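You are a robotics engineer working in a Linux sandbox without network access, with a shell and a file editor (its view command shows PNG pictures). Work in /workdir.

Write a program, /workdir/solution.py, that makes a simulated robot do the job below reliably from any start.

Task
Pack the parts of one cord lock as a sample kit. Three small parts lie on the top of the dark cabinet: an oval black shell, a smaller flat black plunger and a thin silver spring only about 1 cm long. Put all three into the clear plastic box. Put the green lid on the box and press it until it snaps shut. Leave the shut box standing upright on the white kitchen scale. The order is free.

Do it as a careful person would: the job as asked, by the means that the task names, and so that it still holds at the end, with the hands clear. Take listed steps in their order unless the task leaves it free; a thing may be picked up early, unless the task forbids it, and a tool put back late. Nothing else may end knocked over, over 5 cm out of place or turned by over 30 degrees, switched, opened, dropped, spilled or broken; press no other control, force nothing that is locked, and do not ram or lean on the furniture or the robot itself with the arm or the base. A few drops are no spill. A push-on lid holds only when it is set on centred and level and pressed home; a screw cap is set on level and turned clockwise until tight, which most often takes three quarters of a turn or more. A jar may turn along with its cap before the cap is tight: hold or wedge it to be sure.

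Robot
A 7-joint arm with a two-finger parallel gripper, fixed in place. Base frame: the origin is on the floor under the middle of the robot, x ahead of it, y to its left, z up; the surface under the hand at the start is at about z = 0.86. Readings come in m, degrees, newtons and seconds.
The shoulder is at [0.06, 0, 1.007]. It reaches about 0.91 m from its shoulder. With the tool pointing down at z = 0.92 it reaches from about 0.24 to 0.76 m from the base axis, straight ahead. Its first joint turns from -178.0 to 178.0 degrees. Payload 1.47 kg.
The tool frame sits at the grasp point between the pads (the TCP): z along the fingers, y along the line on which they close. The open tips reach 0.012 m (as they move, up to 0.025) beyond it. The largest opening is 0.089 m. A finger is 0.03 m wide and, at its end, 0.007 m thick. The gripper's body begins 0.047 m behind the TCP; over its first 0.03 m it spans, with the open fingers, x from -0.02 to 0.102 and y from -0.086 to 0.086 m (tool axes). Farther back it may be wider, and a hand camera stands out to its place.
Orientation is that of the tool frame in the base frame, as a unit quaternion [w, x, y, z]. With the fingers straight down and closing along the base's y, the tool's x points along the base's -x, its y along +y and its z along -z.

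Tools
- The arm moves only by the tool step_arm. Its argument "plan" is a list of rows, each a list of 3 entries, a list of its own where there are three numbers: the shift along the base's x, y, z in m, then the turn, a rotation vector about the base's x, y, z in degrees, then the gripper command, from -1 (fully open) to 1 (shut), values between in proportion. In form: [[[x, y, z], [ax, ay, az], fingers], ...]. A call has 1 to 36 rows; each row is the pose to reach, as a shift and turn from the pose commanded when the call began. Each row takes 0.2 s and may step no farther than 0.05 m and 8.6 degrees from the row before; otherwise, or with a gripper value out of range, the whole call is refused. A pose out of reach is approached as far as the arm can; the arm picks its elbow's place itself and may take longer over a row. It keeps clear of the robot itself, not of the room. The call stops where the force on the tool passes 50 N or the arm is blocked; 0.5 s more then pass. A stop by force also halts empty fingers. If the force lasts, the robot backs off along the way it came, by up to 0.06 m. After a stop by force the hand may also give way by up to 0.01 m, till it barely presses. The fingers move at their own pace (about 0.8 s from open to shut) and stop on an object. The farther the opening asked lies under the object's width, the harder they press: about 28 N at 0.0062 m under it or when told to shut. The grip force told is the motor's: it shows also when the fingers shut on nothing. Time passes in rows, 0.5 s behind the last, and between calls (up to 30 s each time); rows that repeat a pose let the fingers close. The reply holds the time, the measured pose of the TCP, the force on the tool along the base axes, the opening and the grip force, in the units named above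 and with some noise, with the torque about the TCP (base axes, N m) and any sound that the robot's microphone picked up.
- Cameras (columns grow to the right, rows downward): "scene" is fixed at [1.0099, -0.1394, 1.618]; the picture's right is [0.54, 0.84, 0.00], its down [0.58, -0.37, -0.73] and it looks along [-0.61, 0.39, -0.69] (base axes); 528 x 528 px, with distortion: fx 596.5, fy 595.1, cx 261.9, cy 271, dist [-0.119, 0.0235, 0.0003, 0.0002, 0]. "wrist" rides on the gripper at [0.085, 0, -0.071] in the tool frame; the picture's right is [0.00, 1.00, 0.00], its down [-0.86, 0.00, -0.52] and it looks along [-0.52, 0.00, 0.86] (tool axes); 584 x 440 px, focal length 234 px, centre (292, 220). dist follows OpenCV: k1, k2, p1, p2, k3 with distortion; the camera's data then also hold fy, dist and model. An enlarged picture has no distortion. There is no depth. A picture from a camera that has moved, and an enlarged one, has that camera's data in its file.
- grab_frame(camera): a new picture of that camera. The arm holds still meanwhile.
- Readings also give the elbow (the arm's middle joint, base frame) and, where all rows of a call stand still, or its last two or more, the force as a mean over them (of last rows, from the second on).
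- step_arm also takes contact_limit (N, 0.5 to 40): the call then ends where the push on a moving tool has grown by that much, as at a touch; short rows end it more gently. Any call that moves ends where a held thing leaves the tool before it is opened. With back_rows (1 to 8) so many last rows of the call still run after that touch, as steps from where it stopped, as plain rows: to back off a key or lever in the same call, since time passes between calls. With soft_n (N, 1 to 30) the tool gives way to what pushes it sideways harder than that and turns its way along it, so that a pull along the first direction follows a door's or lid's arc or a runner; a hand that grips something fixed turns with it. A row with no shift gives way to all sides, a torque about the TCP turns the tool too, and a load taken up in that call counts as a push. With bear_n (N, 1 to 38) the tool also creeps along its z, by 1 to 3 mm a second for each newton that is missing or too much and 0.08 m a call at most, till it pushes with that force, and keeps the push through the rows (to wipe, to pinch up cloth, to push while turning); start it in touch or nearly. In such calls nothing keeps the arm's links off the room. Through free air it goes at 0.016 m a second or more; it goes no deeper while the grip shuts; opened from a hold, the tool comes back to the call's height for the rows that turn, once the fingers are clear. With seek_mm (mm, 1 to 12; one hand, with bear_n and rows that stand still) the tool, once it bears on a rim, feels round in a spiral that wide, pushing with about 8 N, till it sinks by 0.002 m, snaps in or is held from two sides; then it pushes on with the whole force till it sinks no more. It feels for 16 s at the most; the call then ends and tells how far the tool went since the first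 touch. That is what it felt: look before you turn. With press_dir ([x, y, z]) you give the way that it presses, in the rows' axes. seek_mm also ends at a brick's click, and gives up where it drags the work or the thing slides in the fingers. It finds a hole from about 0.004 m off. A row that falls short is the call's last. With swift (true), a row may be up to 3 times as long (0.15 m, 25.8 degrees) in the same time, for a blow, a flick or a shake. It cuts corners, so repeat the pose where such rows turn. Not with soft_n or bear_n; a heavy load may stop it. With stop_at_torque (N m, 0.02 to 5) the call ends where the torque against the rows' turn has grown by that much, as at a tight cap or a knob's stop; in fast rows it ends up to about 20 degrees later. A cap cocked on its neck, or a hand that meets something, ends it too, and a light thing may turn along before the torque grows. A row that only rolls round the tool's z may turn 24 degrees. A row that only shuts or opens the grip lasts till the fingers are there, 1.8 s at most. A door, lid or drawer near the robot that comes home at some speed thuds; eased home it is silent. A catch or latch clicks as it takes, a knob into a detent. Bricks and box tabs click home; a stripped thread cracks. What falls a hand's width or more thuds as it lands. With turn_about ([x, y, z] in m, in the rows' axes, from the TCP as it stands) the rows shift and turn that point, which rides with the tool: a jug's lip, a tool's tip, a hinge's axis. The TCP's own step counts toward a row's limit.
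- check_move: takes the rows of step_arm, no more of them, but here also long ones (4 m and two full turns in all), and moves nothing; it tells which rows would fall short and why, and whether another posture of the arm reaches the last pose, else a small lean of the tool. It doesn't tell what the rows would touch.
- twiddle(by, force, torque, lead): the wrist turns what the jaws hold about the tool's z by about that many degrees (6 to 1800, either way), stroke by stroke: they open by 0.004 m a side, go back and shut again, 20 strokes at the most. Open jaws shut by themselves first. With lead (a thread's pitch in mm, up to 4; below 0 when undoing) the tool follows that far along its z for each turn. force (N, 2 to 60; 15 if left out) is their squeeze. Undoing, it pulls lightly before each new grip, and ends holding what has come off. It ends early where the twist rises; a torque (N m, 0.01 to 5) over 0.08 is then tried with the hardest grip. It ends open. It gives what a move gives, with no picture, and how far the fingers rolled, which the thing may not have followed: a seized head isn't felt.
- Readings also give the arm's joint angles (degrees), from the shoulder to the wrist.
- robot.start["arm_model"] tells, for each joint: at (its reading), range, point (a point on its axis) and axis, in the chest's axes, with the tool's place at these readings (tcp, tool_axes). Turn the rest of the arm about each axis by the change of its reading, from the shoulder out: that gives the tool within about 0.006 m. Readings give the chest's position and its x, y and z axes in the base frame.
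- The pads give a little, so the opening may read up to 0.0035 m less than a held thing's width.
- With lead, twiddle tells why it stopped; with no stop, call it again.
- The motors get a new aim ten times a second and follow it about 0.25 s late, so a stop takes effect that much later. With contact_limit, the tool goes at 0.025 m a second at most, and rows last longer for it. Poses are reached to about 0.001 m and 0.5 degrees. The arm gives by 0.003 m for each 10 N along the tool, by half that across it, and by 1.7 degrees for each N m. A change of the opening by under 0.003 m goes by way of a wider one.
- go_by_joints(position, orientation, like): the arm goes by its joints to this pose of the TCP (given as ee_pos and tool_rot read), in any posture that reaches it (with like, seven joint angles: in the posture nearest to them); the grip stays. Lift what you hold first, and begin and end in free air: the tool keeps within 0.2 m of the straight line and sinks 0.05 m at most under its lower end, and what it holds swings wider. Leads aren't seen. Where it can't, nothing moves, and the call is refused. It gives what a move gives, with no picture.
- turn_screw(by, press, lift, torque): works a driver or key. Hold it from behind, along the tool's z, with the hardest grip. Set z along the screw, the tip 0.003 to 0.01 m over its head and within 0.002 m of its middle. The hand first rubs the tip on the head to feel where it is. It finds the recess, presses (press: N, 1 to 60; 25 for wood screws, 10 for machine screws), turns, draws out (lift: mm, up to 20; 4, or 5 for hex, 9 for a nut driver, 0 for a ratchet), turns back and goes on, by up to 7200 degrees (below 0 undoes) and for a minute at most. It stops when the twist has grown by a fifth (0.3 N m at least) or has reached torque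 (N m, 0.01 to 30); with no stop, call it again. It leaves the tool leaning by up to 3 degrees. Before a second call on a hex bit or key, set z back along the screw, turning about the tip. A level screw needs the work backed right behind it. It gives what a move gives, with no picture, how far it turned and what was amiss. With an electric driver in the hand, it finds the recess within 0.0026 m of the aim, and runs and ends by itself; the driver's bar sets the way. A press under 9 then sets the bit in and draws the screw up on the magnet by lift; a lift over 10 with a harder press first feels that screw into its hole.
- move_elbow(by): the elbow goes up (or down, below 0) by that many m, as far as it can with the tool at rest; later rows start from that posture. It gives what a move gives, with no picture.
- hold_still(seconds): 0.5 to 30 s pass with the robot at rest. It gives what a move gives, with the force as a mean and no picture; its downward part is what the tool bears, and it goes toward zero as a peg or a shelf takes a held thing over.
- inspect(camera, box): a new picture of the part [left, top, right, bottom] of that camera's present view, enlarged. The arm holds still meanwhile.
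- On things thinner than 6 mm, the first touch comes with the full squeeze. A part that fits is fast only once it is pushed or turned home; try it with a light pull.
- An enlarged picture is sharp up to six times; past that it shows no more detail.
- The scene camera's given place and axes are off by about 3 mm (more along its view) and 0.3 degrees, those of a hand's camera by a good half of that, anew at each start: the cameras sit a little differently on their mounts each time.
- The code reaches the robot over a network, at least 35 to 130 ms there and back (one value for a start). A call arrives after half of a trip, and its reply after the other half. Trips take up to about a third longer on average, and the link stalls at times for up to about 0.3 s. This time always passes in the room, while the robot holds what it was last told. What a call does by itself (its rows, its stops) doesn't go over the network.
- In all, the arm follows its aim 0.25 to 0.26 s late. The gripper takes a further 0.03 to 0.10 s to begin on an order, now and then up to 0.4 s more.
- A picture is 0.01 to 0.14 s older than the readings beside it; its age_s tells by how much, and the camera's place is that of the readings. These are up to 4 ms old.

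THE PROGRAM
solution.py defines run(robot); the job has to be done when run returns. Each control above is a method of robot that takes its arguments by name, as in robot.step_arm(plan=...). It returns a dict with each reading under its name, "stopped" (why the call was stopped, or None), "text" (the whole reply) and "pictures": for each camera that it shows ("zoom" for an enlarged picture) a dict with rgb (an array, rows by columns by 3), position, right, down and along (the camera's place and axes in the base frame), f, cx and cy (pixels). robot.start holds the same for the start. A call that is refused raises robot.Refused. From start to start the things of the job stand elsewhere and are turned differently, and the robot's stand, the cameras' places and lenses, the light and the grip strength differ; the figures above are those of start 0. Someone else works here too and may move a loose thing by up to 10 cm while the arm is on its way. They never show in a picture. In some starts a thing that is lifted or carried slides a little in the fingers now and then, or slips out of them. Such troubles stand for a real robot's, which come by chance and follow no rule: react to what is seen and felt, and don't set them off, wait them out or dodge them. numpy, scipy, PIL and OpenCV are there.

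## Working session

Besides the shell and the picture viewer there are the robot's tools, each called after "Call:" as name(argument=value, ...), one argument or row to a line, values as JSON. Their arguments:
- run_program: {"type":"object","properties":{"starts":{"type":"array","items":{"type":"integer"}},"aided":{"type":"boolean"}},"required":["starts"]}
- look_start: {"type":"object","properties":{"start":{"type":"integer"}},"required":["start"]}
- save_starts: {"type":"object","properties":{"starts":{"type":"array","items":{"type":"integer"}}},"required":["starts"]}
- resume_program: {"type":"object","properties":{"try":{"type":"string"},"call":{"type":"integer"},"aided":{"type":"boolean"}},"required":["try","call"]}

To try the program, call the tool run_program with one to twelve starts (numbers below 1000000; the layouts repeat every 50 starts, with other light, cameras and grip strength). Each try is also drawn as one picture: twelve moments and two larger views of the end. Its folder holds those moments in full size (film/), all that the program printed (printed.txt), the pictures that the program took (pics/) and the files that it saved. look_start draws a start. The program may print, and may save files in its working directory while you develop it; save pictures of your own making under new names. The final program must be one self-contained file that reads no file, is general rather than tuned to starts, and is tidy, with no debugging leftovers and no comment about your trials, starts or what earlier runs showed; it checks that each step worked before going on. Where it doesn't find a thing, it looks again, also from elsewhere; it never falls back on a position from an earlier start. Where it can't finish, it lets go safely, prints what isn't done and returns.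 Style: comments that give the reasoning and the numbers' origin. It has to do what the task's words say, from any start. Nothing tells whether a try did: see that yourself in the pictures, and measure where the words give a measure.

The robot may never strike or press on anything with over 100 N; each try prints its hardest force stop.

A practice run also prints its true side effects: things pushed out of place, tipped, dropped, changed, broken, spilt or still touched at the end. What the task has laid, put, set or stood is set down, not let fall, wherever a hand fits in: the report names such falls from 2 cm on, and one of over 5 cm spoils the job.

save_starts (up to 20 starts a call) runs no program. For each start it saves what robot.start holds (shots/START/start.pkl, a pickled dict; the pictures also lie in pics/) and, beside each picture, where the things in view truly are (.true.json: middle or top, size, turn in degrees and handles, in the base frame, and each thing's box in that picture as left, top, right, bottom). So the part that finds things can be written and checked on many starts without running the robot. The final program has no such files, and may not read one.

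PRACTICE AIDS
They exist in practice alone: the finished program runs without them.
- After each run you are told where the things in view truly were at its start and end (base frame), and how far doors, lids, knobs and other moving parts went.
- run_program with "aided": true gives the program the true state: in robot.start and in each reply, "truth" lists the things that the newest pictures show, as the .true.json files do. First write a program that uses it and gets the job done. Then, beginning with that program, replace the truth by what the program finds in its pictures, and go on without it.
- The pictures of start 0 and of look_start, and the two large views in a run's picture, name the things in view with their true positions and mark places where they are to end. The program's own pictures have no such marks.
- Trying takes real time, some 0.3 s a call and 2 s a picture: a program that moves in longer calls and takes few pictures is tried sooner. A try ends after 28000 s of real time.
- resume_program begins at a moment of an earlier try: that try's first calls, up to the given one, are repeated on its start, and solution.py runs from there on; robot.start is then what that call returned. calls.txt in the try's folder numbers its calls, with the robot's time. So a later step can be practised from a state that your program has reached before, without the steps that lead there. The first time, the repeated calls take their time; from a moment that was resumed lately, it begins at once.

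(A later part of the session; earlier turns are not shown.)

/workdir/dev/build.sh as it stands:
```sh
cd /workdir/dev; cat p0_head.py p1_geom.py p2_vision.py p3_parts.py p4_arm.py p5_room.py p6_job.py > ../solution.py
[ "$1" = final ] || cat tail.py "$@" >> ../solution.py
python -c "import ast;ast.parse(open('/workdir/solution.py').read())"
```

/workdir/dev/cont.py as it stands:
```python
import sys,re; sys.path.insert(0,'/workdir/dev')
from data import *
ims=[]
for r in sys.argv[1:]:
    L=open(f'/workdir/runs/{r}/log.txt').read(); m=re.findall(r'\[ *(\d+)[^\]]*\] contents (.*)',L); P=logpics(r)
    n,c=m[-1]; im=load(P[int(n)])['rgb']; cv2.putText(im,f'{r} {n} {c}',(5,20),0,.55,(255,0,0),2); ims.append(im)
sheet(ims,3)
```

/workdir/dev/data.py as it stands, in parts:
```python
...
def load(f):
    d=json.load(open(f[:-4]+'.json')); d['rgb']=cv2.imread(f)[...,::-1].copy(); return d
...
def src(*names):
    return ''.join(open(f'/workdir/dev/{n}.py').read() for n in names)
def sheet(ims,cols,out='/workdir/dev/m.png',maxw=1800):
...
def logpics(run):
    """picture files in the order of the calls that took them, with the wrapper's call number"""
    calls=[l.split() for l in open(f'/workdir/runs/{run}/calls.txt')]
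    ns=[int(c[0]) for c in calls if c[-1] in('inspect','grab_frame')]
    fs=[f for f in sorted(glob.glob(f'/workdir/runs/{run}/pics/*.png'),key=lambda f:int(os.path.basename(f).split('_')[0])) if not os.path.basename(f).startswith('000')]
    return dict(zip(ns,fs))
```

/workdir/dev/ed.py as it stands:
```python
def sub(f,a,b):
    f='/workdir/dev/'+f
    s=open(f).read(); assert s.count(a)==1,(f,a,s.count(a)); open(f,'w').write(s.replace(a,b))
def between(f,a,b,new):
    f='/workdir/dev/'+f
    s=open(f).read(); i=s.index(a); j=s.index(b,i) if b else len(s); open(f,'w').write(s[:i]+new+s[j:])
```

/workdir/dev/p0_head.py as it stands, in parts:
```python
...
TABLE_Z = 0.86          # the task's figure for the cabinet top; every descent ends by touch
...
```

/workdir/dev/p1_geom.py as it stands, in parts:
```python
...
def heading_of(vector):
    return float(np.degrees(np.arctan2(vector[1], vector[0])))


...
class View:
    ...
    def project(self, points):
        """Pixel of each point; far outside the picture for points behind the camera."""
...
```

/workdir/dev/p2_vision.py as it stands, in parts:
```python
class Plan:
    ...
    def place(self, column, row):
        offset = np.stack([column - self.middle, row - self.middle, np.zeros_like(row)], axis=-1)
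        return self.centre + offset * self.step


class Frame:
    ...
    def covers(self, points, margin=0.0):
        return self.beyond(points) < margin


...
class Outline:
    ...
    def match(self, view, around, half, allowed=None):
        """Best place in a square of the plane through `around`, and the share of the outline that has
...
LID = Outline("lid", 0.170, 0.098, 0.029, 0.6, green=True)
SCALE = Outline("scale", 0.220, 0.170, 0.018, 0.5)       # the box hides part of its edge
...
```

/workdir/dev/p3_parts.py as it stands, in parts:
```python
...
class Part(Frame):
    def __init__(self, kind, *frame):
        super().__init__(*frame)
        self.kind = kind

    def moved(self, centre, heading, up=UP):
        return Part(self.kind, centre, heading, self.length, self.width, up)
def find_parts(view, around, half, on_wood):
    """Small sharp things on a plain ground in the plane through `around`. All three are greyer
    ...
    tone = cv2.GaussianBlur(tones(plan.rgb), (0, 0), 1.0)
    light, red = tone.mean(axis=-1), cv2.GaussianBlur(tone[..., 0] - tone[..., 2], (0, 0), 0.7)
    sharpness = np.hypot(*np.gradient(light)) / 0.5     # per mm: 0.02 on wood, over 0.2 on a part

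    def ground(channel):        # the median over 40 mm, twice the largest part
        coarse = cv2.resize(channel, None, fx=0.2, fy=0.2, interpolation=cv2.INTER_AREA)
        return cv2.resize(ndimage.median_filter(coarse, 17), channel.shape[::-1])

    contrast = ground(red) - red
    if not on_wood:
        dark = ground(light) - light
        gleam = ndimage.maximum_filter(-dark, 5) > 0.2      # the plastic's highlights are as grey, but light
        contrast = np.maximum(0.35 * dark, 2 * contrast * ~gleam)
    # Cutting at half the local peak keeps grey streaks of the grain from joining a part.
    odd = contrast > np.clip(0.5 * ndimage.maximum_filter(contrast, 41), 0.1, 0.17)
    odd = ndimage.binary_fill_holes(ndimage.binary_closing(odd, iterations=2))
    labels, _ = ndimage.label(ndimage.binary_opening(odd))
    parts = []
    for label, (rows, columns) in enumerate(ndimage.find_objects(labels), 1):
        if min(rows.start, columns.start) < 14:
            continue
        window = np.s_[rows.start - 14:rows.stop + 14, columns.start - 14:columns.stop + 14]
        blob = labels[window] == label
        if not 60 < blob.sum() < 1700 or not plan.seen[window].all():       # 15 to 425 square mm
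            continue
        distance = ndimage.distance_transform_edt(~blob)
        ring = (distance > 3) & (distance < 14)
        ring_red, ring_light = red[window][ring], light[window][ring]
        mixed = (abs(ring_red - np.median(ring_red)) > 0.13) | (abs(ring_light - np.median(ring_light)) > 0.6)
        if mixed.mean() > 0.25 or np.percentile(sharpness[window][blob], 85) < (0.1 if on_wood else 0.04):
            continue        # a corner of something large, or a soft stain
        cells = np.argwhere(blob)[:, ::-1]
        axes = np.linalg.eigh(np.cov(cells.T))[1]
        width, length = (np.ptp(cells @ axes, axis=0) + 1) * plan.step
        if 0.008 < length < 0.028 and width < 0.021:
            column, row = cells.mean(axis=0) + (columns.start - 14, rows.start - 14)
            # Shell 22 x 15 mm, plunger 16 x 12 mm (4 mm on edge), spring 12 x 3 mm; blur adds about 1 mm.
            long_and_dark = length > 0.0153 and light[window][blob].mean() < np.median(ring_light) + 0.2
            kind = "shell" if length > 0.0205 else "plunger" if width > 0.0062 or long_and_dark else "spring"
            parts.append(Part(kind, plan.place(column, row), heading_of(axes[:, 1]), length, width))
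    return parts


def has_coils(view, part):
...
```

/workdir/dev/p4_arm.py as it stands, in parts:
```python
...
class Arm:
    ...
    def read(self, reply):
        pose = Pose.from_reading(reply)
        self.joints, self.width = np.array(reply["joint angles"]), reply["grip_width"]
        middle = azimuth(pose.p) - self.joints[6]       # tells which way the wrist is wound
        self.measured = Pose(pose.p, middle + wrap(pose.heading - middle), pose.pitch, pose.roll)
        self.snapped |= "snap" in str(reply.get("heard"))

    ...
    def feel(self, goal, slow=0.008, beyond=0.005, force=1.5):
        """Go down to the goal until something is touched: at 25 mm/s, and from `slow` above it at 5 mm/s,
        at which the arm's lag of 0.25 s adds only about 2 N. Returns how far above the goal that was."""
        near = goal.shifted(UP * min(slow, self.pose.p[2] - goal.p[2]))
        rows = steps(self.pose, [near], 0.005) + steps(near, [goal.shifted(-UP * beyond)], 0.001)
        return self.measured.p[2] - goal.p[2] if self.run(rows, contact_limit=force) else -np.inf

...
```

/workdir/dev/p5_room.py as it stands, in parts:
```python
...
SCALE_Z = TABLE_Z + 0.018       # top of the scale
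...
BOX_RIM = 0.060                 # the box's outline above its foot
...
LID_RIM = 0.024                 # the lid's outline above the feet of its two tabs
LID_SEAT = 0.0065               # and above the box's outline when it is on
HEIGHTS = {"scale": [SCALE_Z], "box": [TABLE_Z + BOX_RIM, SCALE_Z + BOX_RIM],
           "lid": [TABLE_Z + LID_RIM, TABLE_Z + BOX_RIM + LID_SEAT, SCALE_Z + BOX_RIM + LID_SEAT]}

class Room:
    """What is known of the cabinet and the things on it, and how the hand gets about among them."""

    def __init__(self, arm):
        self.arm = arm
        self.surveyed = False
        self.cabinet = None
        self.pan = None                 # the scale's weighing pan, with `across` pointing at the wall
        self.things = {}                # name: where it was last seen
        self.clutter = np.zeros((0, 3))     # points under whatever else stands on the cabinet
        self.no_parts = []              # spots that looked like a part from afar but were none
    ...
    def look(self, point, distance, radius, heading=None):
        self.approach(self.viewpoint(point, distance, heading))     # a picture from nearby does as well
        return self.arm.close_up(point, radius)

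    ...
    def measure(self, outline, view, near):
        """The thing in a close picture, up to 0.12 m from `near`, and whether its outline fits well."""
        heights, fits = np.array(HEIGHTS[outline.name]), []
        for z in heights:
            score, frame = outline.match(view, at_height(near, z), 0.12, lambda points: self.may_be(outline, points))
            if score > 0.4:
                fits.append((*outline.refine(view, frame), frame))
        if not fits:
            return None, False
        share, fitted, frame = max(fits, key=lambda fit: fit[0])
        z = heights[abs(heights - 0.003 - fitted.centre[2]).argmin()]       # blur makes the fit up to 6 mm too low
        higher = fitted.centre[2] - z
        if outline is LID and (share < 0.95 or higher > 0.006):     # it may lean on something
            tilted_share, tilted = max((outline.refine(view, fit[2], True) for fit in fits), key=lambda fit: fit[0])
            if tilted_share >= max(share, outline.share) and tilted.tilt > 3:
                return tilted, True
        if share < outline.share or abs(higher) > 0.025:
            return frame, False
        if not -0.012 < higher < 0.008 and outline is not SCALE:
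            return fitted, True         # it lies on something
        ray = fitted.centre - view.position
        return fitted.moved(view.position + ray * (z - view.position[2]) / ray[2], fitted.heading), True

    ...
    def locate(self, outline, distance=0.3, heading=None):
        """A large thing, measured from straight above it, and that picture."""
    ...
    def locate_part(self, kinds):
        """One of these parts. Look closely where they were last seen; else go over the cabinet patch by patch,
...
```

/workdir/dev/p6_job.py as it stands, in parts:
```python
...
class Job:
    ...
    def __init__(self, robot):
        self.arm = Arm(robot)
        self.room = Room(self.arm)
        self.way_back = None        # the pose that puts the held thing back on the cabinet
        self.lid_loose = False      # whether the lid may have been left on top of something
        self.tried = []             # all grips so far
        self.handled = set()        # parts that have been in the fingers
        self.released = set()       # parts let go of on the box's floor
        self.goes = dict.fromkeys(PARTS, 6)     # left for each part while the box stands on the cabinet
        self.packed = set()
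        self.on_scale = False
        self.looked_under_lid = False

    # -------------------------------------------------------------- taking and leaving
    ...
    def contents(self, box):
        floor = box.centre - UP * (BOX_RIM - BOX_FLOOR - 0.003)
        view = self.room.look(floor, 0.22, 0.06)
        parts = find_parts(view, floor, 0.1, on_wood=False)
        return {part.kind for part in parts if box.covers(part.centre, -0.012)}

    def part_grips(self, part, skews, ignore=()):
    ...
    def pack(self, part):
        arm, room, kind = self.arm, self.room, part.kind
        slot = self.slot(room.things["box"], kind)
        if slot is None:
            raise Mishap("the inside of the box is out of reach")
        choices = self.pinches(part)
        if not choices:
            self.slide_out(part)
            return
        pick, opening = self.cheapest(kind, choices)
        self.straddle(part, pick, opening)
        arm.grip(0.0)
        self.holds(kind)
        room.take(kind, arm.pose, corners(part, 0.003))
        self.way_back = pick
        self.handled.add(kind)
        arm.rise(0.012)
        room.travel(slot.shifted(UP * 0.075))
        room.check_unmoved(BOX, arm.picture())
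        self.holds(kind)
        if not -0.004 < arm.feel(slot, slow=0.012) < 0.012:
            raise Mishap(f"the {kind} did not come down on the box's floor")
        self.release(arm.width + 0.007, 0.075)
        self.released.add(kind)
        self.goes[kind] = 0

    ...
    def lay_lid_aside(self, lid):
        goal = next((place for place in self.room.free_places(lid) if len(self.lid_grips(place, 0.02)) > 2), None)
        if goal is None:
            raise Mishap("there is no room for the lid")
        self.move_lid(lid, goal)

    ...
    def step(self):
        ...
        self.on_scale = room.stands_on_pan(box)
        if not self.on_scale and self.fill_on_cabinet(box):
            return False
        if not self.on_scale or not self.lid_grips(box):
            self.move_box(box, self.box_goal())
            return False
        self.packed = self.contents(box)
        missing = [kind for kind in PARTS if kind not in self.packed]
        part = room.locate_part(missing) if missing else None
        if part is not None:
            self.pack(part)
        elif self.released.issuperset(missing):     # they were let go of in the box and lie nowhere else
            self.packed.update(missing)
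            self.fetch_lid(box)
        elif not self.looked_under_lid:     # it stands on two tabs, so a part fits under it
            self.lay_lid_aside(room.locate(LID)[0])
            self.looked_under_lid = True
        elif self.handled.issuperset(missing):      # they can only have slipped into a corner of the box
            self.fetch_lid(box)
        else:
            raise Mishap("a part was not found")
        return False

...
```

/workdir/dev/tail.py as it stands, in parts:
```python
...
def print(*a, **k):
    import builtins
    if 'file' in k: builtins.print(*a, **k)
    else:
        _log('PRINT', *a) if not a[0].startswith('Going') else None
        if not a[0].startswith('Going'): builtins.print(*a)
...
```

```bash
cd /workdir/dev && grep -n "LANDED\|TRUTH\|contents\|PACK\|MISHAP" ../runs/060_start38/log.txt | cut -c1-170 | head -24; echo; grep -n "LANDED\|TRUTH\|contents\|PACK\|MISHAP" ../runs/060_start30/log.txt | cut -c1-170 | head -30; python cont.py 060_start38 060_start30
```

```text
35:[ 41  82.2] PACK plunger
40:[ 48 100.2] LANDED plunger [0.397, 0.334, 0.862] yaw -160.0 tilt 0 from pan [  44. -220.]
41:[ 48 100.2] MISHAP the arm stopped in row 0: the held thing left the tool
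43:[ 49 103.7] MISHAP the fingers do not hold the load
106:[167 305.4] PACK spring
111:[174 324.2] LANDED spring [0.29, 0.369, 0.861] yaw 154.0 tilt 0 from pan [ -63. -185.]
112:[174 324.2] MISHAP the arm stopped in row 0: the held thing left the tool
114:[175 330.2] MISHAP the fingers do not hold the load
126:[189 356.5]   TRUTH moved small spring [0.29, 0.369, 0.861] -> [0.578, 0.469, 0.861] -144.0 90
162:[249 472.6] contents set()
168:[259 489.2] PACK spring
181:[272 518.0] contents {'spring'}
231:[338 634.0] contents {'spring'}
255:[384 711.3] MISHAP a part was not found
263:[390 720.4] contents {'spring'}
288:[438 801.4] MISHAP a part was not found
296:[444 809.0] contents {'spring'}
321:[492 891.1] MISHAP a part was not found
334:[506 910.7] contents {'spring'}
359:[554 992.0] MISHAP a part was not found
367:[560 999.3] contents {'spring'}
392:[608 1078.1] MISHAP a part was not found
401:[614 1086.2] contents {'spring'}
426:[662 1167.3] MISHAP a part was not found

38:[ 46  92.7] PACK plunger
43:[ 53 112.5] LANDED plunger [0.519, 0.5, 0.862] yaw -137.0 tilt 180 from pan [251. -89.]
44:[ 53 112.5] MISHAP the arm stopped in row 0: the held thing left the tool
46:[ 54 118.0] MISHAP the fingers do not hold the load
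59:[ 72 149.1] PACK spring
64:[ 79 165.2] LANDED spring [0.333, 0.386, 0.861] yaw 91.0 tilt 0 from pan [  65. -203.]
65:[ 79 165.2] MISHAP the arm stopped in row 0: the held thing left the tool
67:[ 80 168.6] MISHAP the fingers do not hold the load
72:[ 86 179.1]   TRUTH moved small spring [0.333, 0.386, 0.861] -> [0.363, 0.412, 0.861] 86.0 0
79:[ 94 191.1] PACK spring
93:[109 227.1] PACK plunger
106:[122 258.4] PACK shell
111:[129 274.4] LANDED shell [0.568, 0.519, 0.872] yaw -127.0 tilt 90 from pan [300. -70.]
112:[129 274.4] MISHAP the arm stopped in row 0: the held thing left the tool
114:[130 279.9] MISHAP the fingers do not hold the load
164:[211 419.4]   TRUTH moved cord lock shell [0.569, 0.52, 0.872] -> [0.568, 0.519, 0.887] -127.0 90
165:[211 419.4]   TRUTH moved cord lock plunger [0.585, 0.545, 0.866] -> [0.585, 0.544, 0.881] -119.0 180
166:[212 421.4]   TRUTH moved cord lock shell [0.568, 0.519, 0.887] -> [0.563, 0.525, 0.872] -123.0 90
167:[212 421.4]   TRUTH moved cord lock plunger [0.585, 0.544, 0.881] -> [0.574, 0.539, 0.866] -121.0 180
169:[212 421.4] MISHAP the arm stopped in row 7: the held thing left the tool
171:[212 421.4] MISHAP the fingers do not hold the load
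172:[212 421.4] MISHAP the fingers do not hold the load
184:[223 440.4]   TRUTH moved cord lock shell [0.563, 0.526, 0.872] -> [0.563, 0.526, 0.886] -123.0 90
185:[223 440.4]   TRUTH moved cord lock plunger [0.575, 0.54, 0.866] -> [0.575, 0.54, 0.88] -121.0 180
186:[223 440.4]   TRUTH moved small spring [0.556, 0.559, 0.865] -> [0.556, 0.559, 0.879] 59.0 0
187:[224 442.2]   TRUTH moved cord lock shell [0.563, 0.526, 0.886] -> [0.518, 0.55, 0.924] -107.0 90
188:[224 442.2]   TRUTH moved cord lock plunger [0.575, 0.54, 0.88] -> [0.525, 0.567, 0.918] -106.0 179
189:[224 442.2]   TRUTH moved small spring [0.556, 0.559, 0.879] -> [0.502, 0.581, 0.918] 74.0 1
190:[225 451.6]   TRUTH moved cord lock shell [0.518, 0.55, 0.924] -> [0.293, 0.576, 0.922] -91.0 90
191:[225 451.6]   TRUTH moved cord lock plunger [0.525, 0.567, 0.918] -> [0.296, 0.594, 0.916] -90.0 179
```

View /workdir/dev/m.png

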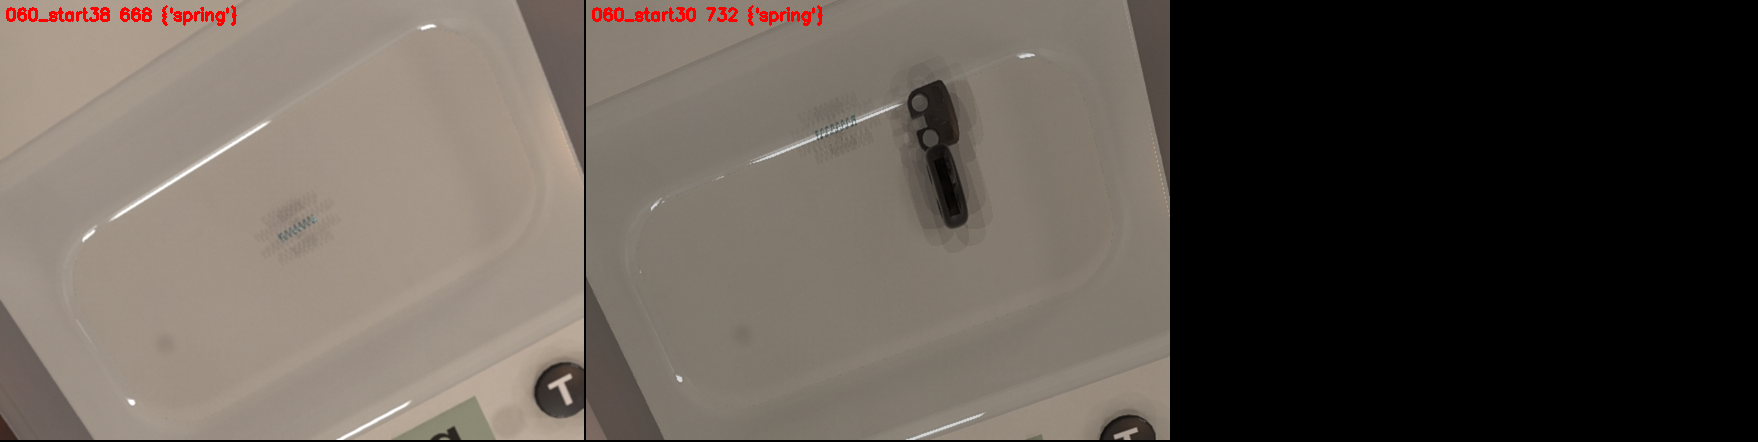

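```bash
cd /workdir/dev && rm -rf bak2 && mkdir bak2 && cp p*.py bak2/ && cat > e1.py <<'EOF'
from ed import *
sub('p3_parts.py','''        super().__init__(*frame)
        self.kind = kind
''','''        super().__init__(*frame)
        self.kind = kind
        self.double = self.length > 0.027 or self.width > 0.02      # shell and plunger lie against each other
''')
sub('p3_parts.py','''    contrast = ground(red) - red
    if not on_wood:
        dark = ground(light) - light
        gleam = ndimage.maximum_filter(-dark, 5) > 0.2      # the plastic's highlights are as grey, but light
        contrast = np.maximum(0.35 * dark, 2 * contrast * ~gleam)
    # Cutting at half the local peak keeps grey streaks of the grain from joining a part.
    odd = contrast > np.clip(0.5 * ndimage.maximum_filter(contrast, 41), 0.1, 0.17)
    odd = ndimage.binary_fill_holes(ndimage.binary_closing(odd, iterations=2))
    labels, _ = ndimage.label(ndimage.binary_opening(odd))
''','''    def solid(mask):
        return ndimage.binary_fill_holes(ndimage.binary_closing(mask, iterations=2))

    contrast, dark = ground(red) - red, ground(light) - light
    if not on_wood:
        gleam = ndimage.maximum_filter(-dark, 5) > 0.2      # the plastic's highlights are as grey, but light
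        contrast = np.maximum(0.35 * dark, 2 * contrast * ~gleam)
    # Cutting at half the local peak keeps grey streaks of the grain from joining a part.
    odd = solid(contrast > np.clip(0.5 * ndimage.maximum_filter(contrast, 41), 0.1, 0.17))
    if not on_wood:     # a moat round what is black sets off a spring that touches it
        black = ndimage.binary_opening(solid(dark > 0.5), iterations=3)
        odd &= black | ~ndimage.binary_dilation(black, iterations=3)
    labels, _ = ndimage.label(ndimage.binary_opening(odd))
''')
sub('p3_parts.py','''        if not 60 < blob.sum() < 1700 or not plan.seen[window].all():       # 15 to 425 square mm''','''        if not 60 < blob.sum() < 2100 or not plan.seen[window].all():       # 15 to 525 square mm''')
between('p3_parts.py','''        if 0.008 < length < 0.028''','''    return parts''','''        column, row = cells.mean(axis=0) + (columns.start - 14, rows.start - 14)
        # Shell 22 x 15 mm, plunger 16 x 12 mm (4 mm on edge), spring 12 x 3 mm; blur adds about 1 mm.
        shade = np.median(ring_light) - light[window][blob].mean()
        kind = "shell" if length > 0.0205 else "plunger" if width > 0.0062 or (length > 0.0153 and shade > -0.2) else "spring"
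        part = Part(kind, plan.place(column, row), heading_of(axes[:, 1]), length, width)
        if 0.008 < length < 0.041 and width < 0.031 and (not part.double or shade > (0.0 if on_wood else 0.5)):
            parts.append(part)
''')
EOF
python e1.py && cp bak2/p3_parts.py old_p3.py && cat > t_touch.py <<'EOF'
import sys,re,glob; sys.path.insert(0,'/workdir/dev')
from data import *
from multiprocessing import Pool
def mk(p3):
    g={}; exec(src('p0_head','p1_geom','p2_vision',p3),g); return g
A,B=mk('old_p3'),mk('p3_parts')
import numpy as np
def one(r):
    out=[]
    L=open(f'{r}/log.txt').read().split('\n'); P=logpics(os.path.basename(r)); box=None; seen=set()
    for l in L:
        m=re.search(r'refine box [\d.]+ \(([^)]*)\) h([-\d.]+)',l)
        if m: box=(np.array(eval(m[1])),float(m[2]))
        m=re.match(r'\[ *(\d+)[^\]]*\] contents (.*)',l)
        if m and int(m[1]) in P and len(seen)<3:
            seen.add(m[1])
            res=[]
            for g in (A,B):
                v=g['View'](load(P[int(m[1])])); b=g['Frame'](box[0],box[1],.162,.09); fl=np.array([*box[0][:2],0.884])
                res.append(sorted((p.kind,round(p.length*1000),round(p.width*1000)) for p in g['find_parts'](v,fl,0.1,False) if b.covers(p.centre,-0.012)))
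            out.append((os.path.basename(r),m[1],res))
    return out
if __name__=='__main__':
    rs=[r for r in sorted(glob.glob('/workdir/runs/0[4-6]*_start*')) if os.path.exists(r+'/log.txt') and os.path.exists(r+'/pics')]
    R=sum(Pool(4).map(one,rs),[]); print(len(R))
    for r,n,(a,b) in R:
        if [k[0] for k in a]!=[k[0] for k in b]: print(r,n,a,b)
    for k in ('shell','plunger','spring'):
        x=np.array([p[1:] for _,_,(a,b) in R for p in b if p[0]==k]); print(k,len(x),np.percentile(x,[0,2,50,98,100],axis=0).T)
EOF
nproc; time python t_touch.py
```

```text
2
75
060_start30 232 [('spring', 10, 2)] [('shell', 38, 13), ('spring', 10, 2)]
060_start30 311 [] [('shell', 38, 13)]
060_start30 380 [('spring', 10, 3)] [('shell', 38, 13), ('spring', 10, 3)]
060_start32 239 [('spring', 13, 3)] [('shell', 37, 18), ('spring', 13, 3)]
shell 37 [[22.   22.   22.   38.   38.  ]
 [ 9.    9.72 16.   16.56 18.  ]]
plunger 28 [[16.   16.   17.   17.46 18.  ]
 [ 8.   10.16 12.   13.   13.  ]]
spring 42 [[10. 10. 12. 13. 13.]
 [ 2.  2.  3.  3.  3.]]
real	0m6.671s
user	0m11.676s
sys	0m0.662s
```

```bash
cd /workdir/dev && cat > t_touch2.py <<'EOF'
import sys,re,glob; sys.path.insert(0,'/workdir/dev')
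from data import *
from multiprocessing import Pool
def mk(p3):
    g={}; exec(src('p0_head','p1_geom','p2_vision',p3),g); return g
B=mk('p3_parts')
import numpy as np
def one(r):
    out=[]
    L=open(f'{r}/log.txt').read().split('\n'); P=logpics(os.path.basename(r)); n=0
    for l in L:
        m=re.match(r'\[ *(\d+)[^\]]*\]   parts',l)
        if m and int(m[1]) in P and n<30:
            n+=1
            v=B['View'](load(P[int(m[1])])); ray=v.axes.T@[(292-v.cx)/v.f,(220-v.cy)/v.f,1]; c=v.position+ray*(0.863-v.position[2])/ray[2]
            d=np.linalg.norm(c-v.position)
            for p in B['find_parts'](v,c,0.08 if d<0.27 else 0.25,True):
                if p.double: out.append((os.path.basename(r),m[1],round(d,2),p.centre.round(3).tolist(),round(p.length*1000),round(p.width*1000),P[int(m[1])],[int(x) for x in v.project(p.centre)]))
    return out
if __name__=='__main__':
    rs=[r for r in sorted(glob.glob('/workdir/runs/05[4-9]*_start*')+glob.glob('/workdir/runs/060*_start*')) if os.path.exists(r+'/log.txt') and os.path.exists(r+'/pics')]
    R=sum(Pool(2).map(one,rs),[]); print(len(rs),len(R))
    ims=[]
    for x in R[:40]:
        print(x[:6]); im=load(x[6])['rgb']; u,v=x[7]; im=cv2.copyMakeBorder(im,70,70,70,70,0)[v:v+140,u:u+140]; im=cv2.resize(im,None,fx=1.5,fy=1.5); cv2.putText(im,x[0][-2:]+' '+x[1],(3,15),0,.5,(255,255,0),1); ims.append(im*1.5)
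    sheet(ims,8)
EOF
time python t_touch2.py
```

```text
20 4
('060_start33', '70', np.float64(0.42), [0.39, 0.319, 0.863], 32, 15)
('060_start38', '57', np.float64(0.2), [0.409, 0.337, 0.863], 39, 21)
('060_start38', '59', np.float64(0.42), [0.409, 0.337, 0.863], 39, 20)
('060_start38', '83', np.float64(0.32), [0.409, 0.338, 0.863], 39, 21)
real	1m1.749s
user	1m51.506s
sys	0m3.800s
```

View /workdir/dev/m.png

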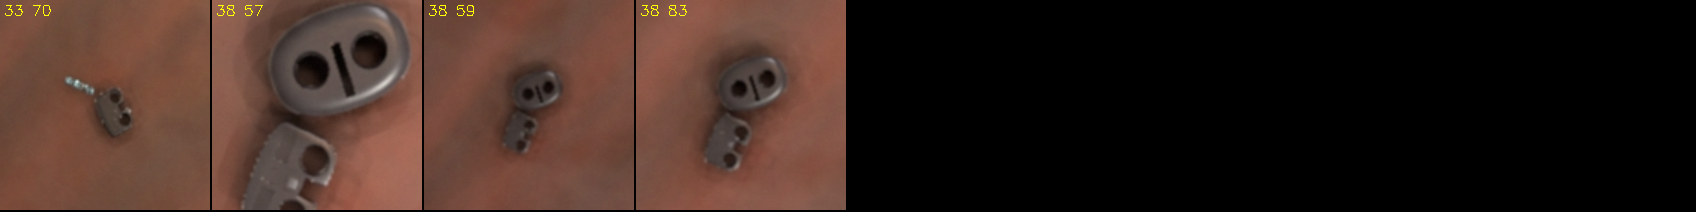

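```bash
cd /workdir/dev && grep -h "refine box" ../runs/0{56,60}_start*/log.txt | python -c "
import sys,re,numpy as np
A=[]
for l in sys.stdin:
    m=re.search(r'refine box ([\d.]+) \(([^)]*)\).*tilt (\S+) z \[([^]]*)\]',l)
    if m and float(m[1])>=.75 and m[3] in('0','1'):
        A.append((eval(m[2])[2],eval(m[4])[0],float(m[1])))
A=np.array(A)
for lo,hi in((.859,.862),(.876,.88)):
    k=(A[:,1]>=lo)&(A[:,1]<=hi); print(k.sum(),np.percentile((A[k,0]-A[k,1]-.06)*1000,[0,1,5,50,95,99,100]).round(1))
"; grep "refine box" ../runs/060_start34/log.txt | cut -c1-150 | head -20
```

```text
217 [-3.3 -3.3 -3.  -0.4  6.3  6.6  6.7]
81 [-3.8 -3.7 -3.1  0.4  5.5  6.2  6.2]
[ 11  19.5]   refine box 1.00 (0.6012,0.5882,0.9265) h88.5 162.0x90.0  err along 2.2 across -0.1 yaw 0.5 tilt 0 z [0.86, 0.921]
[ 35  65.6]   refine box 0.43 (0.5978,0.5881,0.9481) h88.4 162.0x90.0  err along 2.0 across 3.2 yaw 0.4 tilt 0 z [0.86, 0.921]
[ 44  85.2]   refine box 1.00 (0.6328,0.4925,0.9265) h117.1 162.0x90.0  err along 1.8 across -1.8 yaw 0.1 tilt 0 z [0.86, 0.921]
[ 62 126.3]   refine box 1.00 (0.6325,0.4924,0.9265) h117.1 162.0x90.0  err along 1.9 across -1.5 yaw 0.1 tilt 0 z [0.86, 0.921]
[ 88 177.2]   refine box 1.00 (0.6328,0.4925,0.9265) h117.1 162.0x90.0  err along 1.9 across -1.9 yaw 0.1 tilt 0 z [0.86, 0.921]
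[160 314.9]   refine box 0.52 (0.6324,0.4962,0.9373) h117.1 162.0x90.0  err along 5.4 across -3.2 yaw 0.1 tilt 0 z [0.86, 0.921]
[167 338.3]   refine box 1.00 (0.6325,0.4923,0.9266) h117.1 162.0x90.0  err along 1.9 across -1.5 yaw 0.1 tilt 0 z [0.86, 0.921]
[177 360.8]   refine box 0.47 (0.6321,0.4963,0.9381) h117.2 162.0x90.0  err along 5.5 across -3.0 yaw 0.2 tilt 0 z [0.86, 0.921]
[183 377.6]   refine box 0.61 (0.6319,0.4927,0.9281) h117.1 162.0x90.0  err along 2.5 across -1.2 yaw 0.1 tilt 0 z [0.86, 0.921]
[183 377.6]   refine box 0.48 (0.4595,0.5570,0.9474) h90.9 162.0x90.0  err along 69.8 across 171.4 yaw -26.1 tilt 0 z [0.86, 0.921]
[185 380.0]   refine box 1.00 (0.6327,0.4924,0.9264) h117.1 162.0x90.0  err along 1.8 across -1.7 yaw 0.1 tilt 0 z [0.86, 0.921]
[195 404.7]   refine box 0.51 (0.6324,0.4962,0.9374) h117.1 162.0x90.0  err along 5.4 across -3.2 yaw 0.1 tilt 0 z [0.86, 0.921]
[202 429.9]   refine box 0.98 (0.6324,0.4924,0.9267) h117.1 162.0x90.0  err along 1.9 across -1.5 yaw 0.1 tilt 0 z [0.86, 0.921]
[212 455.7]   refine box 0.44 (0.6321,0.4973,0.9404) h117.0 162.0x90.0  err along 6.5 across -3.4 yaw -0.0 tilt 0 z [0.86, 0.921]
[218 474.8]   refine box 0.70 (0.6321,0.4931,0.9270) h117.1 162.0x90.0  err along 2.7 across -1.5 yaw 0.1 tilt 0 z [0.86, 0.921]
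[218 474.8]   refine box 0.45 (0.4590,0.5583,0.9468) h88.2 162.0x90.0  err along 63.0 across 175.1 yaw -28.8 tilt 0 z [0.86, 0.921]
[220 477.0]   refine box 1.00 (0.6328,0.4926,0.9263) h117.1 162.0x90.0  err along 1.9 across -1.9 yaw 0.1 tilt 0 z [0.86, 0.921]
[242 516.3]   refine box 1.00 (0.6327,0.4922,0.9264) h117.1 162.0x90.0  err along 1.7 across -1.6 yaw 0.1 tilt 0 z [0.86, 0.921]
[250 535.7]   refine box 0.58 (0.6355,0.4876,0.9405) h117.0 162.0x90.0  err along -3.7 across -2.1 yaw 0.0 tilt 0 z [0.86, 0.921]
[257 558.8]   refine box 1.00 (0.6330,0.4926,0.9265) h117.1 162.0x90.0  err along 1.9 across -2.1 yaw 0.1 tilt 0 z [0.86, 0.921]
```

```bash
cd /workdir/dev && cat > e2.py <<'EOF'
from ed import *
between('p5_room.py','HEIGHTS = {','\n\nclass Room','''TOPS = {"scale": [SCALE_Z - TABLE_Z], "box": [BOX_RIM], "lid": [LID_RIM, BOX_RIM + LID_SEAT]}      # above their ground
HEIGHTS = {"scale": [SCALE_Z], "box": [TABLE_Z + BOX_RIM, SCALE_Z + BOX_RIM],                       # where to look for them
           "lid": [TABLE_Z + LID_RIM, TABLE_Z + BOX_RIM + LID_SEAT, SCALE_Z + BOX_RIM + LID_SEAT]}
''')
sub('p5_room.py','''        heights, fits = np.array(HEIGHTS[outline.name]), []
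        for z in heights:
''','''        fits = []
        for z in HEIGHTS[outline.name]:
''')
sub('p5_room.py','''        z = heights[abs(heights - 0.003 - fitted.centre[2]).argmin()]       # blur makes the fit up to 6 mm too low
''','''        # Blur puts the fitted height off by up to 7 mm, so the known height of the thing on its ground is preferred.
        ground = SCALE_Z if outline is not SCALE and self.things["scale"].covers(fitted.centre) else TABLE_Z
        z = ground + min(TOPS[outline.name], key=lambda top: abs(ground + top - fitted.centre[2]))
''')
sub('p5_room.py','''        if not -0.012 < higher < 0.008 and outline is not SCALE:''','''        if not -0.012 < higher < (0.008 if outline is LID else 0.012) and outline is not SCALE:''')
sub('p6_job.py','''        view = self.room.look(floor, 0.22, 0.06)
        parts = find_parts(view, floor, 0.1, on_wood=False)
        return {part.kind for part in parts if box.covers(part.centre, -0.012)}
''','''        view = self.room.look(floor, 0.22, 0.075)
        parts = [part for part in find_parts(view, floor, 0.1, on_wood=False) if box.covers(part.centre, -0.012)]
        return {kind for part in parts for kind in (("shell", "plunger") if part.double else (part.kind,))}
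''')
sub('p6_job.py','''        self.looked_under_lid = False
''','''        self.lid_lifts = 3          # tries left to look under the lid
''')
sub('p6_job.py','''        part = room.locate_part(missing) if missing else None
''','''        part = room.locate_part([*missing, *self.packed]) if missing else None      # two that touch pass for one shell
''')
sub('p6_job.py','''        elif not self.looked_under_lid:     # it stands on two tabs, so a part fits under it
            self.lay_lid_aside(room.locate(LID)[0])
            self.looked_under_lid = True
''','''        elif self.lid_lifts:        # it stands on two tabs, so a part fits under it
            self.lid_lifts -= 1
            self.lay_lid_aside(room.locate(LID)[0])
            self.lid_lifts = 0
''')
sub('p6_job.py','''        if not -0.004 < arm.feel(slot, slow=0.012) < 0.012:''','''        if abs(arm.feel(slot, slow=0.012, beyond=0.012)) > 0.012:''')
EOF
python e2.py; cat x_drop.py x_droppart.py; bash build.sh x_drop.py x_droppart.py
```

```text
# ---- dev: inject drops
import random
_D = dict(at=None, goal=None)
def _before_travel(room, goal, **k):
    _D['at'] = None
    name = room.held and room.held[0]
    if name and DROPS.get(name, 0) > 0 and not _S.get('letting'):
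        d = flat_distance(room.arm.pose.p, goal.p)
        lo, hi = RANGE[name]
        _D.update(at=random.uniform(min(lo, d), min(hi, d)), goal=goal.p, room=room, name=name)
_wrap(Room, 'travel', lambda *a, **k: _D.update(at=None), _before_travel)
_wrap(Job, 'let_go', lambda *a: _S.update(letting=False), lambda *a: _S.update(letting=True))
_getattr = _Robot.__getattr__
def _ga(s, n):
    f = _getattr(s, n)
    if n != 'step_arm': return f
    def g(plan, **k):
        if _D['at'] is not None:
            arm = _D['room'].arm
            ds = [flat_distance(arm.pose.p + np.array(r[0]), _D['goal']) for r in plan]
            hit = [i for i, d in enumerate(ds) if d <= _D['at']]
            if hit:
                i = hit[0]; op = 1 - 2 * (arm.width + 0.012) / FULL_OPEN
                plan = [[r[0], r[1], op if j >= i - 1 else r[2]] for j, r in enumerate(plan[:i + 2])]
                k.pop('contact_limit', None)
                o = f(plan=plan, **k); o['stopped'] = 'stopped in row 0: the held thing left the tool; injected'
                _log('INJECT', _D['name'], f"{_D['at']:.3f} before goal, z {o['ee_pos'][2]}")
                DROPS[_D['name']] -= 1; _D['at'] = None
                o2 = _getattr(s, 'grab_frame')(camera='scene'); o2 = _getattr(s, 'grab_frame')(camera='wrist')
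                t = _T.get(_N[_D['name']], {})
                if 'centre' in t: _log('LANDED', _D['name'], t['centre'], 'yaw', t.get('yaw'), 'tilt', t.get('tilt'), 'from pan', (np.array(_D['room'].pan.local(np.array(t['centre']))) * 1000).round())
                return o
        return f(plan=plan, **k)
    return g
_Robot.__getattr__ = _ga
DROPS = {'spring': 1, 'shell': 1, 'plunger': 1}; RANGE = {k: (0.0, 0.3) for k in PARTS}
class _End(Exception): pass
def _end(j, b): raise _End
# full job
_run2 = run
def run(robot):
    try: _run(_Robot(robot))
    except _End: _log('PRINT Packed'); _log('END')
    except Exception: _log(traceback.format_exc())
```

Call:
run_program(
  starts=[38],
  aided=true,
)

```text
start 38: the program ran to its end; ended at 433 s after 201 calls; force stops 0; side effects: none; picture: runs/061_start38/film.png
truly, at the start (base frame, m): cord lock shell middle [0.416, 0.341, 0.863], turned -28.0 degrees; spare lidded box middle [0.547, 0.536, 0.89], turned -173.0 degrees; cord lock plunger middle [0.32, 0.291, 0.862], turned -160.0 degrees; kitchen scale pan top [0.351, 0.558, 0.878], turned 0.0 degrees; kitchen scale tare button middle [0.406, 0.454, 0.879], slid to -0.0 (shut 0.0, open 0.002); kitchen scale middle [0.351, 0.54, 0.869], turned 0.0 degrees; left cabinet drawer middle [0.376, 0.332, 0.735], slid to 0.0 (shut 0.0, open 0.32); lid middle [0.661, 0.25, 0.878], turned 90.0 degrees
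truly, at the end (base frame, m): cord lock shell middle [0.38, 0.527, 0.885], turned 5.0 degrees; spare lidded box middle [0.352, 0.538, 0.908], turned -1.0 degrees; lid middle [0.352, 0.539, 0.939], turned -1.0 degrees; kitchen scale tare button middle [0.406, 0.454, 0.879], slid to -0.0 (shut 0.0, open 0.002); kitchen scale middle [0.351, 0.54, 0.869], turned 0.0 degrees; left cabinet drawer middle [0.376, 0.332, 0.735], slid to 0.0 (shut 0.0, open 0.32)
truly, parts that move: kitchen scale tare button slides from 0 (shut) to 2 (open) mm: -0 at the start, -0 to -0 on the way, -0 at the end; left cabinet drawer slides from 0 (shut) to 320 (open) mm: 0 at the start, 0 to 0 on the way, 0 at the end; middle cabinet drawer slides from 0 (shut) to 320 (open) mm: 0 at the start, 0 to 0 on the way, 0 at the end; right cabinet drawer slides from 0 (shut) to 320 (open) mm: 0 at the start, 0 to 0 on the way, 0 at the end
Done: the three parts are in the shut box, which stands on the scale.
```

Call:
run_program(
  starts=[20,30,34,0,1,2,3,4],
  aided=true,
)

```text
start 20: the program ran to its end; ended at 578 s after 269 calls; force stops 0; side effects: none; picture: runs/062_start20/film.png
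truly, at the start (base frame, m): cord lock shell middle [0.409, 0.385, 0.863], turned 73.0 degrees; spare lidded box middle [0.564, 0.428, 0.89], turned 108.0 degrees; cord lock plunger middle [0.275, 0.203, 0.862], turned -152.0 degrees; kitchen scale pan top [0.32, 0.54, 0.878], turned 0.0 degrees; kitchen scale middle [0.32, 0.522, 0.869], turned 0.0 degrees; kitchen scale tare button middle [0.375, 0.436, 0.879], slid to -0.0 (shut 0.0, open 0.002)
truly, at the end (base frame, m): spare lidded box middle [0.321, 0.523, 0.908], turned 180.0 degrees; lid middle [0.321, 0.523, 0.939], turned 180.0 degrees; kitchen scale tare button middle [0.375, 0.436, 0.879], slid to -0.0 (shut 0.0, open 0.002); kitchen scale middle [0.32, 0.522, 0.869], turned 0.0 degrees
truly, parts that move: kitchen scale tare button slides from 0 (shut) to 2 (open) mm: -0 at the start, -0 to -0 on the way, -0 at the end; left cabinet drawer slides from 0 (shut) to 320 (open) mm: 0 at the start, 0 to 0 on the way, 0 at the end; middle cabinet drawer slides from 0 (shut) to 320 (open) mm: 0 at the start, 0 to 0 on the way, 0 at the end; right cabinet drawer slides from 0 (shut) to 320 (open) mm: 0 at the start, 0 to 0 on the way, 0 at the end
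Done: the three parts are in the shut box, which stands on the scale.

start 30: the program ran to its end; ended at 748 s after 377 calls; force stops 0; side effects: none; picture: runs/062_start30/film.png
truly, at the start (base frame, m): cord lock shell middle [0.662, 0.361, 0.863], turned -155.0 degrees; spare lidded box middle [0.504, 0.56, 0.89], turned -42.0 degrees; cord lock plunger middle [0.285, 0.399, 0.862], turned -24.0 degrees; kitchen scale pan top [0.27, 0.589, 0.878], turned 0.0 degrees; kitchen scale tare button middle [0.325, 0.485, 0.879], slid to -0.0 (shut 0.0, open 0.002); kitchen scale middle [0.27, 0.571, 0.869], turned 0.0 degrees
truly, at the end (base frame, m): cord lock shell middle [0.24, 0.549, 0.885], turned 7.0 degrees; spare lidded box middle [0.272, 0.569, 0.908], turned 0.0 degrees; kitchen scale pan top [0.27, 0.589, 0.878], turned 0.0 degrees; lid middle [0.272, 0.569, 0.937], turned 0.0 degrees; kitchen scale tare button middle [0.325, 0.485, 0.879], slid to -0.0 (shut 0.0, open 0.002); kitchen scale middle [0.27, 0.571, 0.869], turned 0.0 degrees; left cabinet drawer middle [0.326, 0.383, 0.735], slid to 0.0 (shut 0.0, open 0.32)
truly, parts that move: kitchen scale tare button slides from 0 (shut) to 2 (open) mm: -0 at the start, -0 to -0 on the way, -0 at the end; left cabinet drawer slides from 0 (shut) to 320 (open) mm: 0 at the start, 0 to 0 on the way, 0 at the end; middle cabinet drawer slides from 0 (shut) to 320 (open) mm: 0 at the start, 0 to 0 on the way, 0 at the end; right cabinet drawer slides from 0 (shut) to 320 (open) mm: 0 at the start, 0 to 0 on the way, 0 at the end
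Done: the three parts are in the shut box, which stands on the scale.

start 34: the program ran to its end; ended at 450 s after 212 calls; force stops 0; side effects: none; picture: runs/062_start34/film.png
truly, at the start (base frame, m): cord lock shell middle [0.523, 0.481, 0.863], turned 45.0 degrees; spare lidded box middle [0.601, 0.586, 0.89], turned 88.0 degrees; cord lock plunger middle [0.291, 0.326, 0.862], turned -41.0 degrees; kitchen scale pan top [0.397, 0.558, 0.878], turned 0.0 degrees
truly, at the end (base frame, m): spare lidded box middle [0.4, 0.542, 0.908], turned -180.0 degrees; lid middle [0.4, 0.542, 0.937], turned -180.0 degrees; kitchen scale middle [0.397, 0.54, 0.869], turned 0.0 degrees; kitchen scale tare button middle [0.452, 0.454, 0.879], slid to -0.0 (shut 0.0, open 0.002); left cabinet drawer middle [0.376, 0.332, 0.735], slid to 0.0 (shut 0.0, open 0.32)
truly, parts that move: kitchen scale tare button slides from 0 (shut) to 2 (open) mm: -0 at the start, -0 to -0 on the way, -0 at the end; left cabinet drawer slides from 0 (shut) to 320 (open) mm: 0 at the start, 0 to 0 on the way, 0 at the end; middle cabinet drawer slides from 0 (shut) to 320 (open) mm: 0 at the start, 0 to 0 on the way, 0 at the end; right cabinet drawer slides from 0 (shut) to 320 (open) mm: 0 at the start, 0 to 0 on the way, 0 at the end
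Done: the three parts are in the shut box, which stands on the scale.

start 0: the program ran to its end; ended at 407 s after 188 calls; force stops 0; side effects: none; picture: runs/062_start0/film.png
truly, at the start (base frame, m): cord lock shell middle [0.32, 0.202, 0.863], turned 152.0 degrees; spare lidded box middle [0.639, 0.226, 0.89], turned 142.0 degrees; cord lock plunger middle [0.424, 0.358, 0.862], turned 102.0 degrees; kitchen scale pan top [0.478, 0.523, 0.878], turned -45.0 degrees; lid middle [0.479, 0.086, 0.878], turned 45.0 degrees
truly, at the end (base frame, m): spare lidded box middle [0.465, 0.514, 0.908], turned -46.0 degrees; lid middle [0.465, 0.514, 0.937], turned 134.0 degrees; kitchen scale tare button middle [0.443, 0.411, 0.879], slid to -0.0 (shut 0.0, open 0.002); kitchen scale middle [0.465, 0.51, 0.869], turned -45.0 degrees
truly, parts that move: kitchen scale tare button slides from 0 (shut) to 2 (open) mm: -0 at the start, -0 to -0 on the way, -0 at the end; middle cabinet drawer slides from 0 (shut) to 320 (open) mm: 0 at the start, 0 to 0 on the way, 0 at the end; left cabinet drawer slides from 0 (shut) to 320 (open) mm: 0 at the start, 0 to 0 on the way, 0 at the end; right cabinet drawer slides from 0 (shut) to 320 (open) mm: 0 at the start, 0 to 0 on the way, 0 at the end
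Done: the three parts are in the shut box, which stands on the scale.

start 1: the program ran to its end; ended at 736 s after 379 calls; force stops 0; side effects: none; picture: runs/062_start1/film.png
truly, at the start (base frame, m): cord lock shell middle [0.538, 0.202, 0.863], turned 9.0 degrees; spare lidded box middle [0.664, 0.385, 0.89], turned 32.0 degrees; cord lock plunger middle [0.524, 0.283, 0.862], turned -142.0 degrees; kitchen scale pan top [0.387, 0.508, 0.878], turned 0.0 degrees; kitchen scale tare button middle [0.442, 0.404, 0.879], slid to -0.0 (shut 0.0, open 0.002); kitchen scale middle [0.387, 0.49, 0.869], turned 0.0 degrees
truly, at the end (base frame, m): lid middle [0.386, 0.491, 0.937], turned 1.0 degrees; kitchen scale middle [0.387, 0.49, 0.869], turned 0.0 degrees; kitchen scale tare button middle [0.442, 0.404, 0.879], slid to -0.0 (shut 0.0, open 0.002)
truly, parts that move: kitchen scale tare button slides from 0 (shut) to 2 (open) mm: -0 at the start, -0 to -0 on the way, -0 at the end; left cabinet drawer slides from 0 (shut) to 320 (open) mm: 0 at the start, 0 to 0 on the way, 0 at the end; middle cabinet drawer slides from 0 (shut) to 320 (open) mm: 0 at the start, 0 to 0 on the way, 0 at the end; right cabinet drawer slides from 0 (shut) to 320 (open) mm: 0 at the start, 0 to 0 on the way, 0 at the end
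Done: the three parts are in the shut box, which stands on the scale.

start 2: the program ran to its end; ended at 709 s after 346 calls; force stops 0; side effects: none; picture: runs/062_start2/film.png
truly, at the start (base frame, m): cord lock shell middle [0.509, -0.535, 0.863], turned -139.0 degrees; spare lidded box middle [0.505, -0.7, 0.89], turned 53.0 degrees; cord lock plunger middle [0.328, -0.303, 0.862], turned -61.0 degrees; kitchen scale pan top [0.608, -0.346, 0.878], turned -90.0 degrees
truly, at the end (base frame, m): spare lidded box middle [0.594, -0.35, 0.908], turned 90.0 degrees; lid middle [0.593, -0.349, 0.939], turned 91.0 degrees; kitchen scale middle [0.59, -0.346, 0.869], turned -90.0 degrees; kitchen scale tare button middle [0.504, -0.401, 0.879], slid to -0.0 (shut 0.0, open 0.002); left cabinet drawer middle [0.382, -0.326, 0.735], slid to 0.0 (shut 0.0, open 0.32)
truly, parts that move: kitchen scale tare button slides from 0 (shut) to 2 (open) mm: -0 at the start, -0 to -0 on the way, -0 at the end; left cabinet drawer slides from 0 (shut) to 320 (open) mm: 0 at the start, 0 to 0 on the way, 0 at the end; middle cabinet drawer slides from 0 (shut) to 320 (open) mm: 0 at the start, 0 to 0 on the way, 0 at the end; right cabinet drawer slides from 0 (shut) to 320 (open) mm: 0 at the start, 0 to 0 on the way, 0 at the end
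Done: the three parts are in the shut box, which stands on the scale.

start 3: the program ran to its end; ended at 696 s after 309 calls; force stops 0; side effects: none; picture: runs/062_start3/film.png
truly, at the start (base frame, m): cord lock shell middle [0.428, 0.394, 0.863], turned 27.0 degrees; spare lidded box middle [0.633, 0.252, 0.89], turned 107.0 degrees; cord lock plunger middle [0.54, 0.348, 0.862], turned -131.0 degrees; kitchen scale pan top [0.439, 0.562, 0.878], turned -45.0 degrees; lid middle [0.441, 0.125, 0.878], turned 45.0 degrees; mug middle [0.786, -0.053, 0.907], turned 45.0 degrees; middle cabinet drawer middle [0.497, 0.186, 0.735], slid to 0.0 (shut 0.0, open 0.32)
truly, at the end (base frame, m): lid middle [0.426, 0.547, 0.937], turned 135.0 degrees; kitchen scale tare button middle [0.405, 0.45, 0.879], slid to -0.0 (shut 0.0, open 0.002); kitchen scale middle [0.427, 0.549, 0.869], turned -45.0 degrees
truly, parts that move: middle cabinet drawer slides from 0 (shut) to 320 (open) mm: 0 at the start, 0 to 0 on the way, 0 at the end; kitchen scale tare button slides from 0 (shut) to 2 (open) mm: -0 at the start, -0 to -0 on the way, -0 at the end; left cabinet drawer slides from 0 (shut) to 320 (open) mm: 0 at the start, 0 to 0 on the way, 0 at the end
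Done: the three parts are in the shut box, which stands on the scale.

start 4: the program ran to its end; ended at 719 s after 369 calls; force stops 0; side effects: none; picture: runs/062_start4/film.png
truly, at the start (base frame, m): cord lock shell middle [0.765, 0.264, 0.863], turned 152.0 degrees; spare lidded box middle [0.573, 0.622, 0.89], turned 51.0 degrees; cord lock plunger middle [0.475, 0.275, 0.862], turned -81.0 degrees; kitchen scale pan top [0.371, 0.558, 0.878], turned 0.0 degrees; kitchen scale middle [0.371, 0.54, 0.869], turned 0.0 degrees; kitchen scale tare button middle [0.426, 0.454, 0.879], slid to -0.0 (shut 0.0, open 0.002)
truly, at the end (base frame, m): spare lidded box middle [0.371, 0.539, 0.908], turned -180.0 degrees; lid middle [0.371, 0.539, 0.937], turned 0.0 degrees; kitchen scale tare button middle [0.426, 0.454, 0.879], slid to -0.0 (shut 0.0, open 0.002); kitchen scale middle [0.371, 0.54, 0.869], turned 0.0 degrees; left cabinet drawer middle [0.376, 0.332, 0.735], slid to 0.0 (shut 0.0, open 0.32)
truly, parts that move: kitchen scale tare button slides from 0 (shut) to 2 (open) mm: -0 at the start, -0 to -0 on the way, -0 at the end; left cabinet drawer slides from 0 (shut) to 320 (open) mm: 0 at the start, 0 to 0 on the way, 0 at the end; middle cabinet drawer slides from 0 (shut) to 320 (open) mm: 0 at the start, 0 to 0 on the way, 0 at the end; right cabinet drawer slides from 0 (shut) to 320 (open) mm: 0 at the start, 0 to 0 on the way, 0 at the end
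Done: the three parts are in the shut box, which stands on the scale.
```

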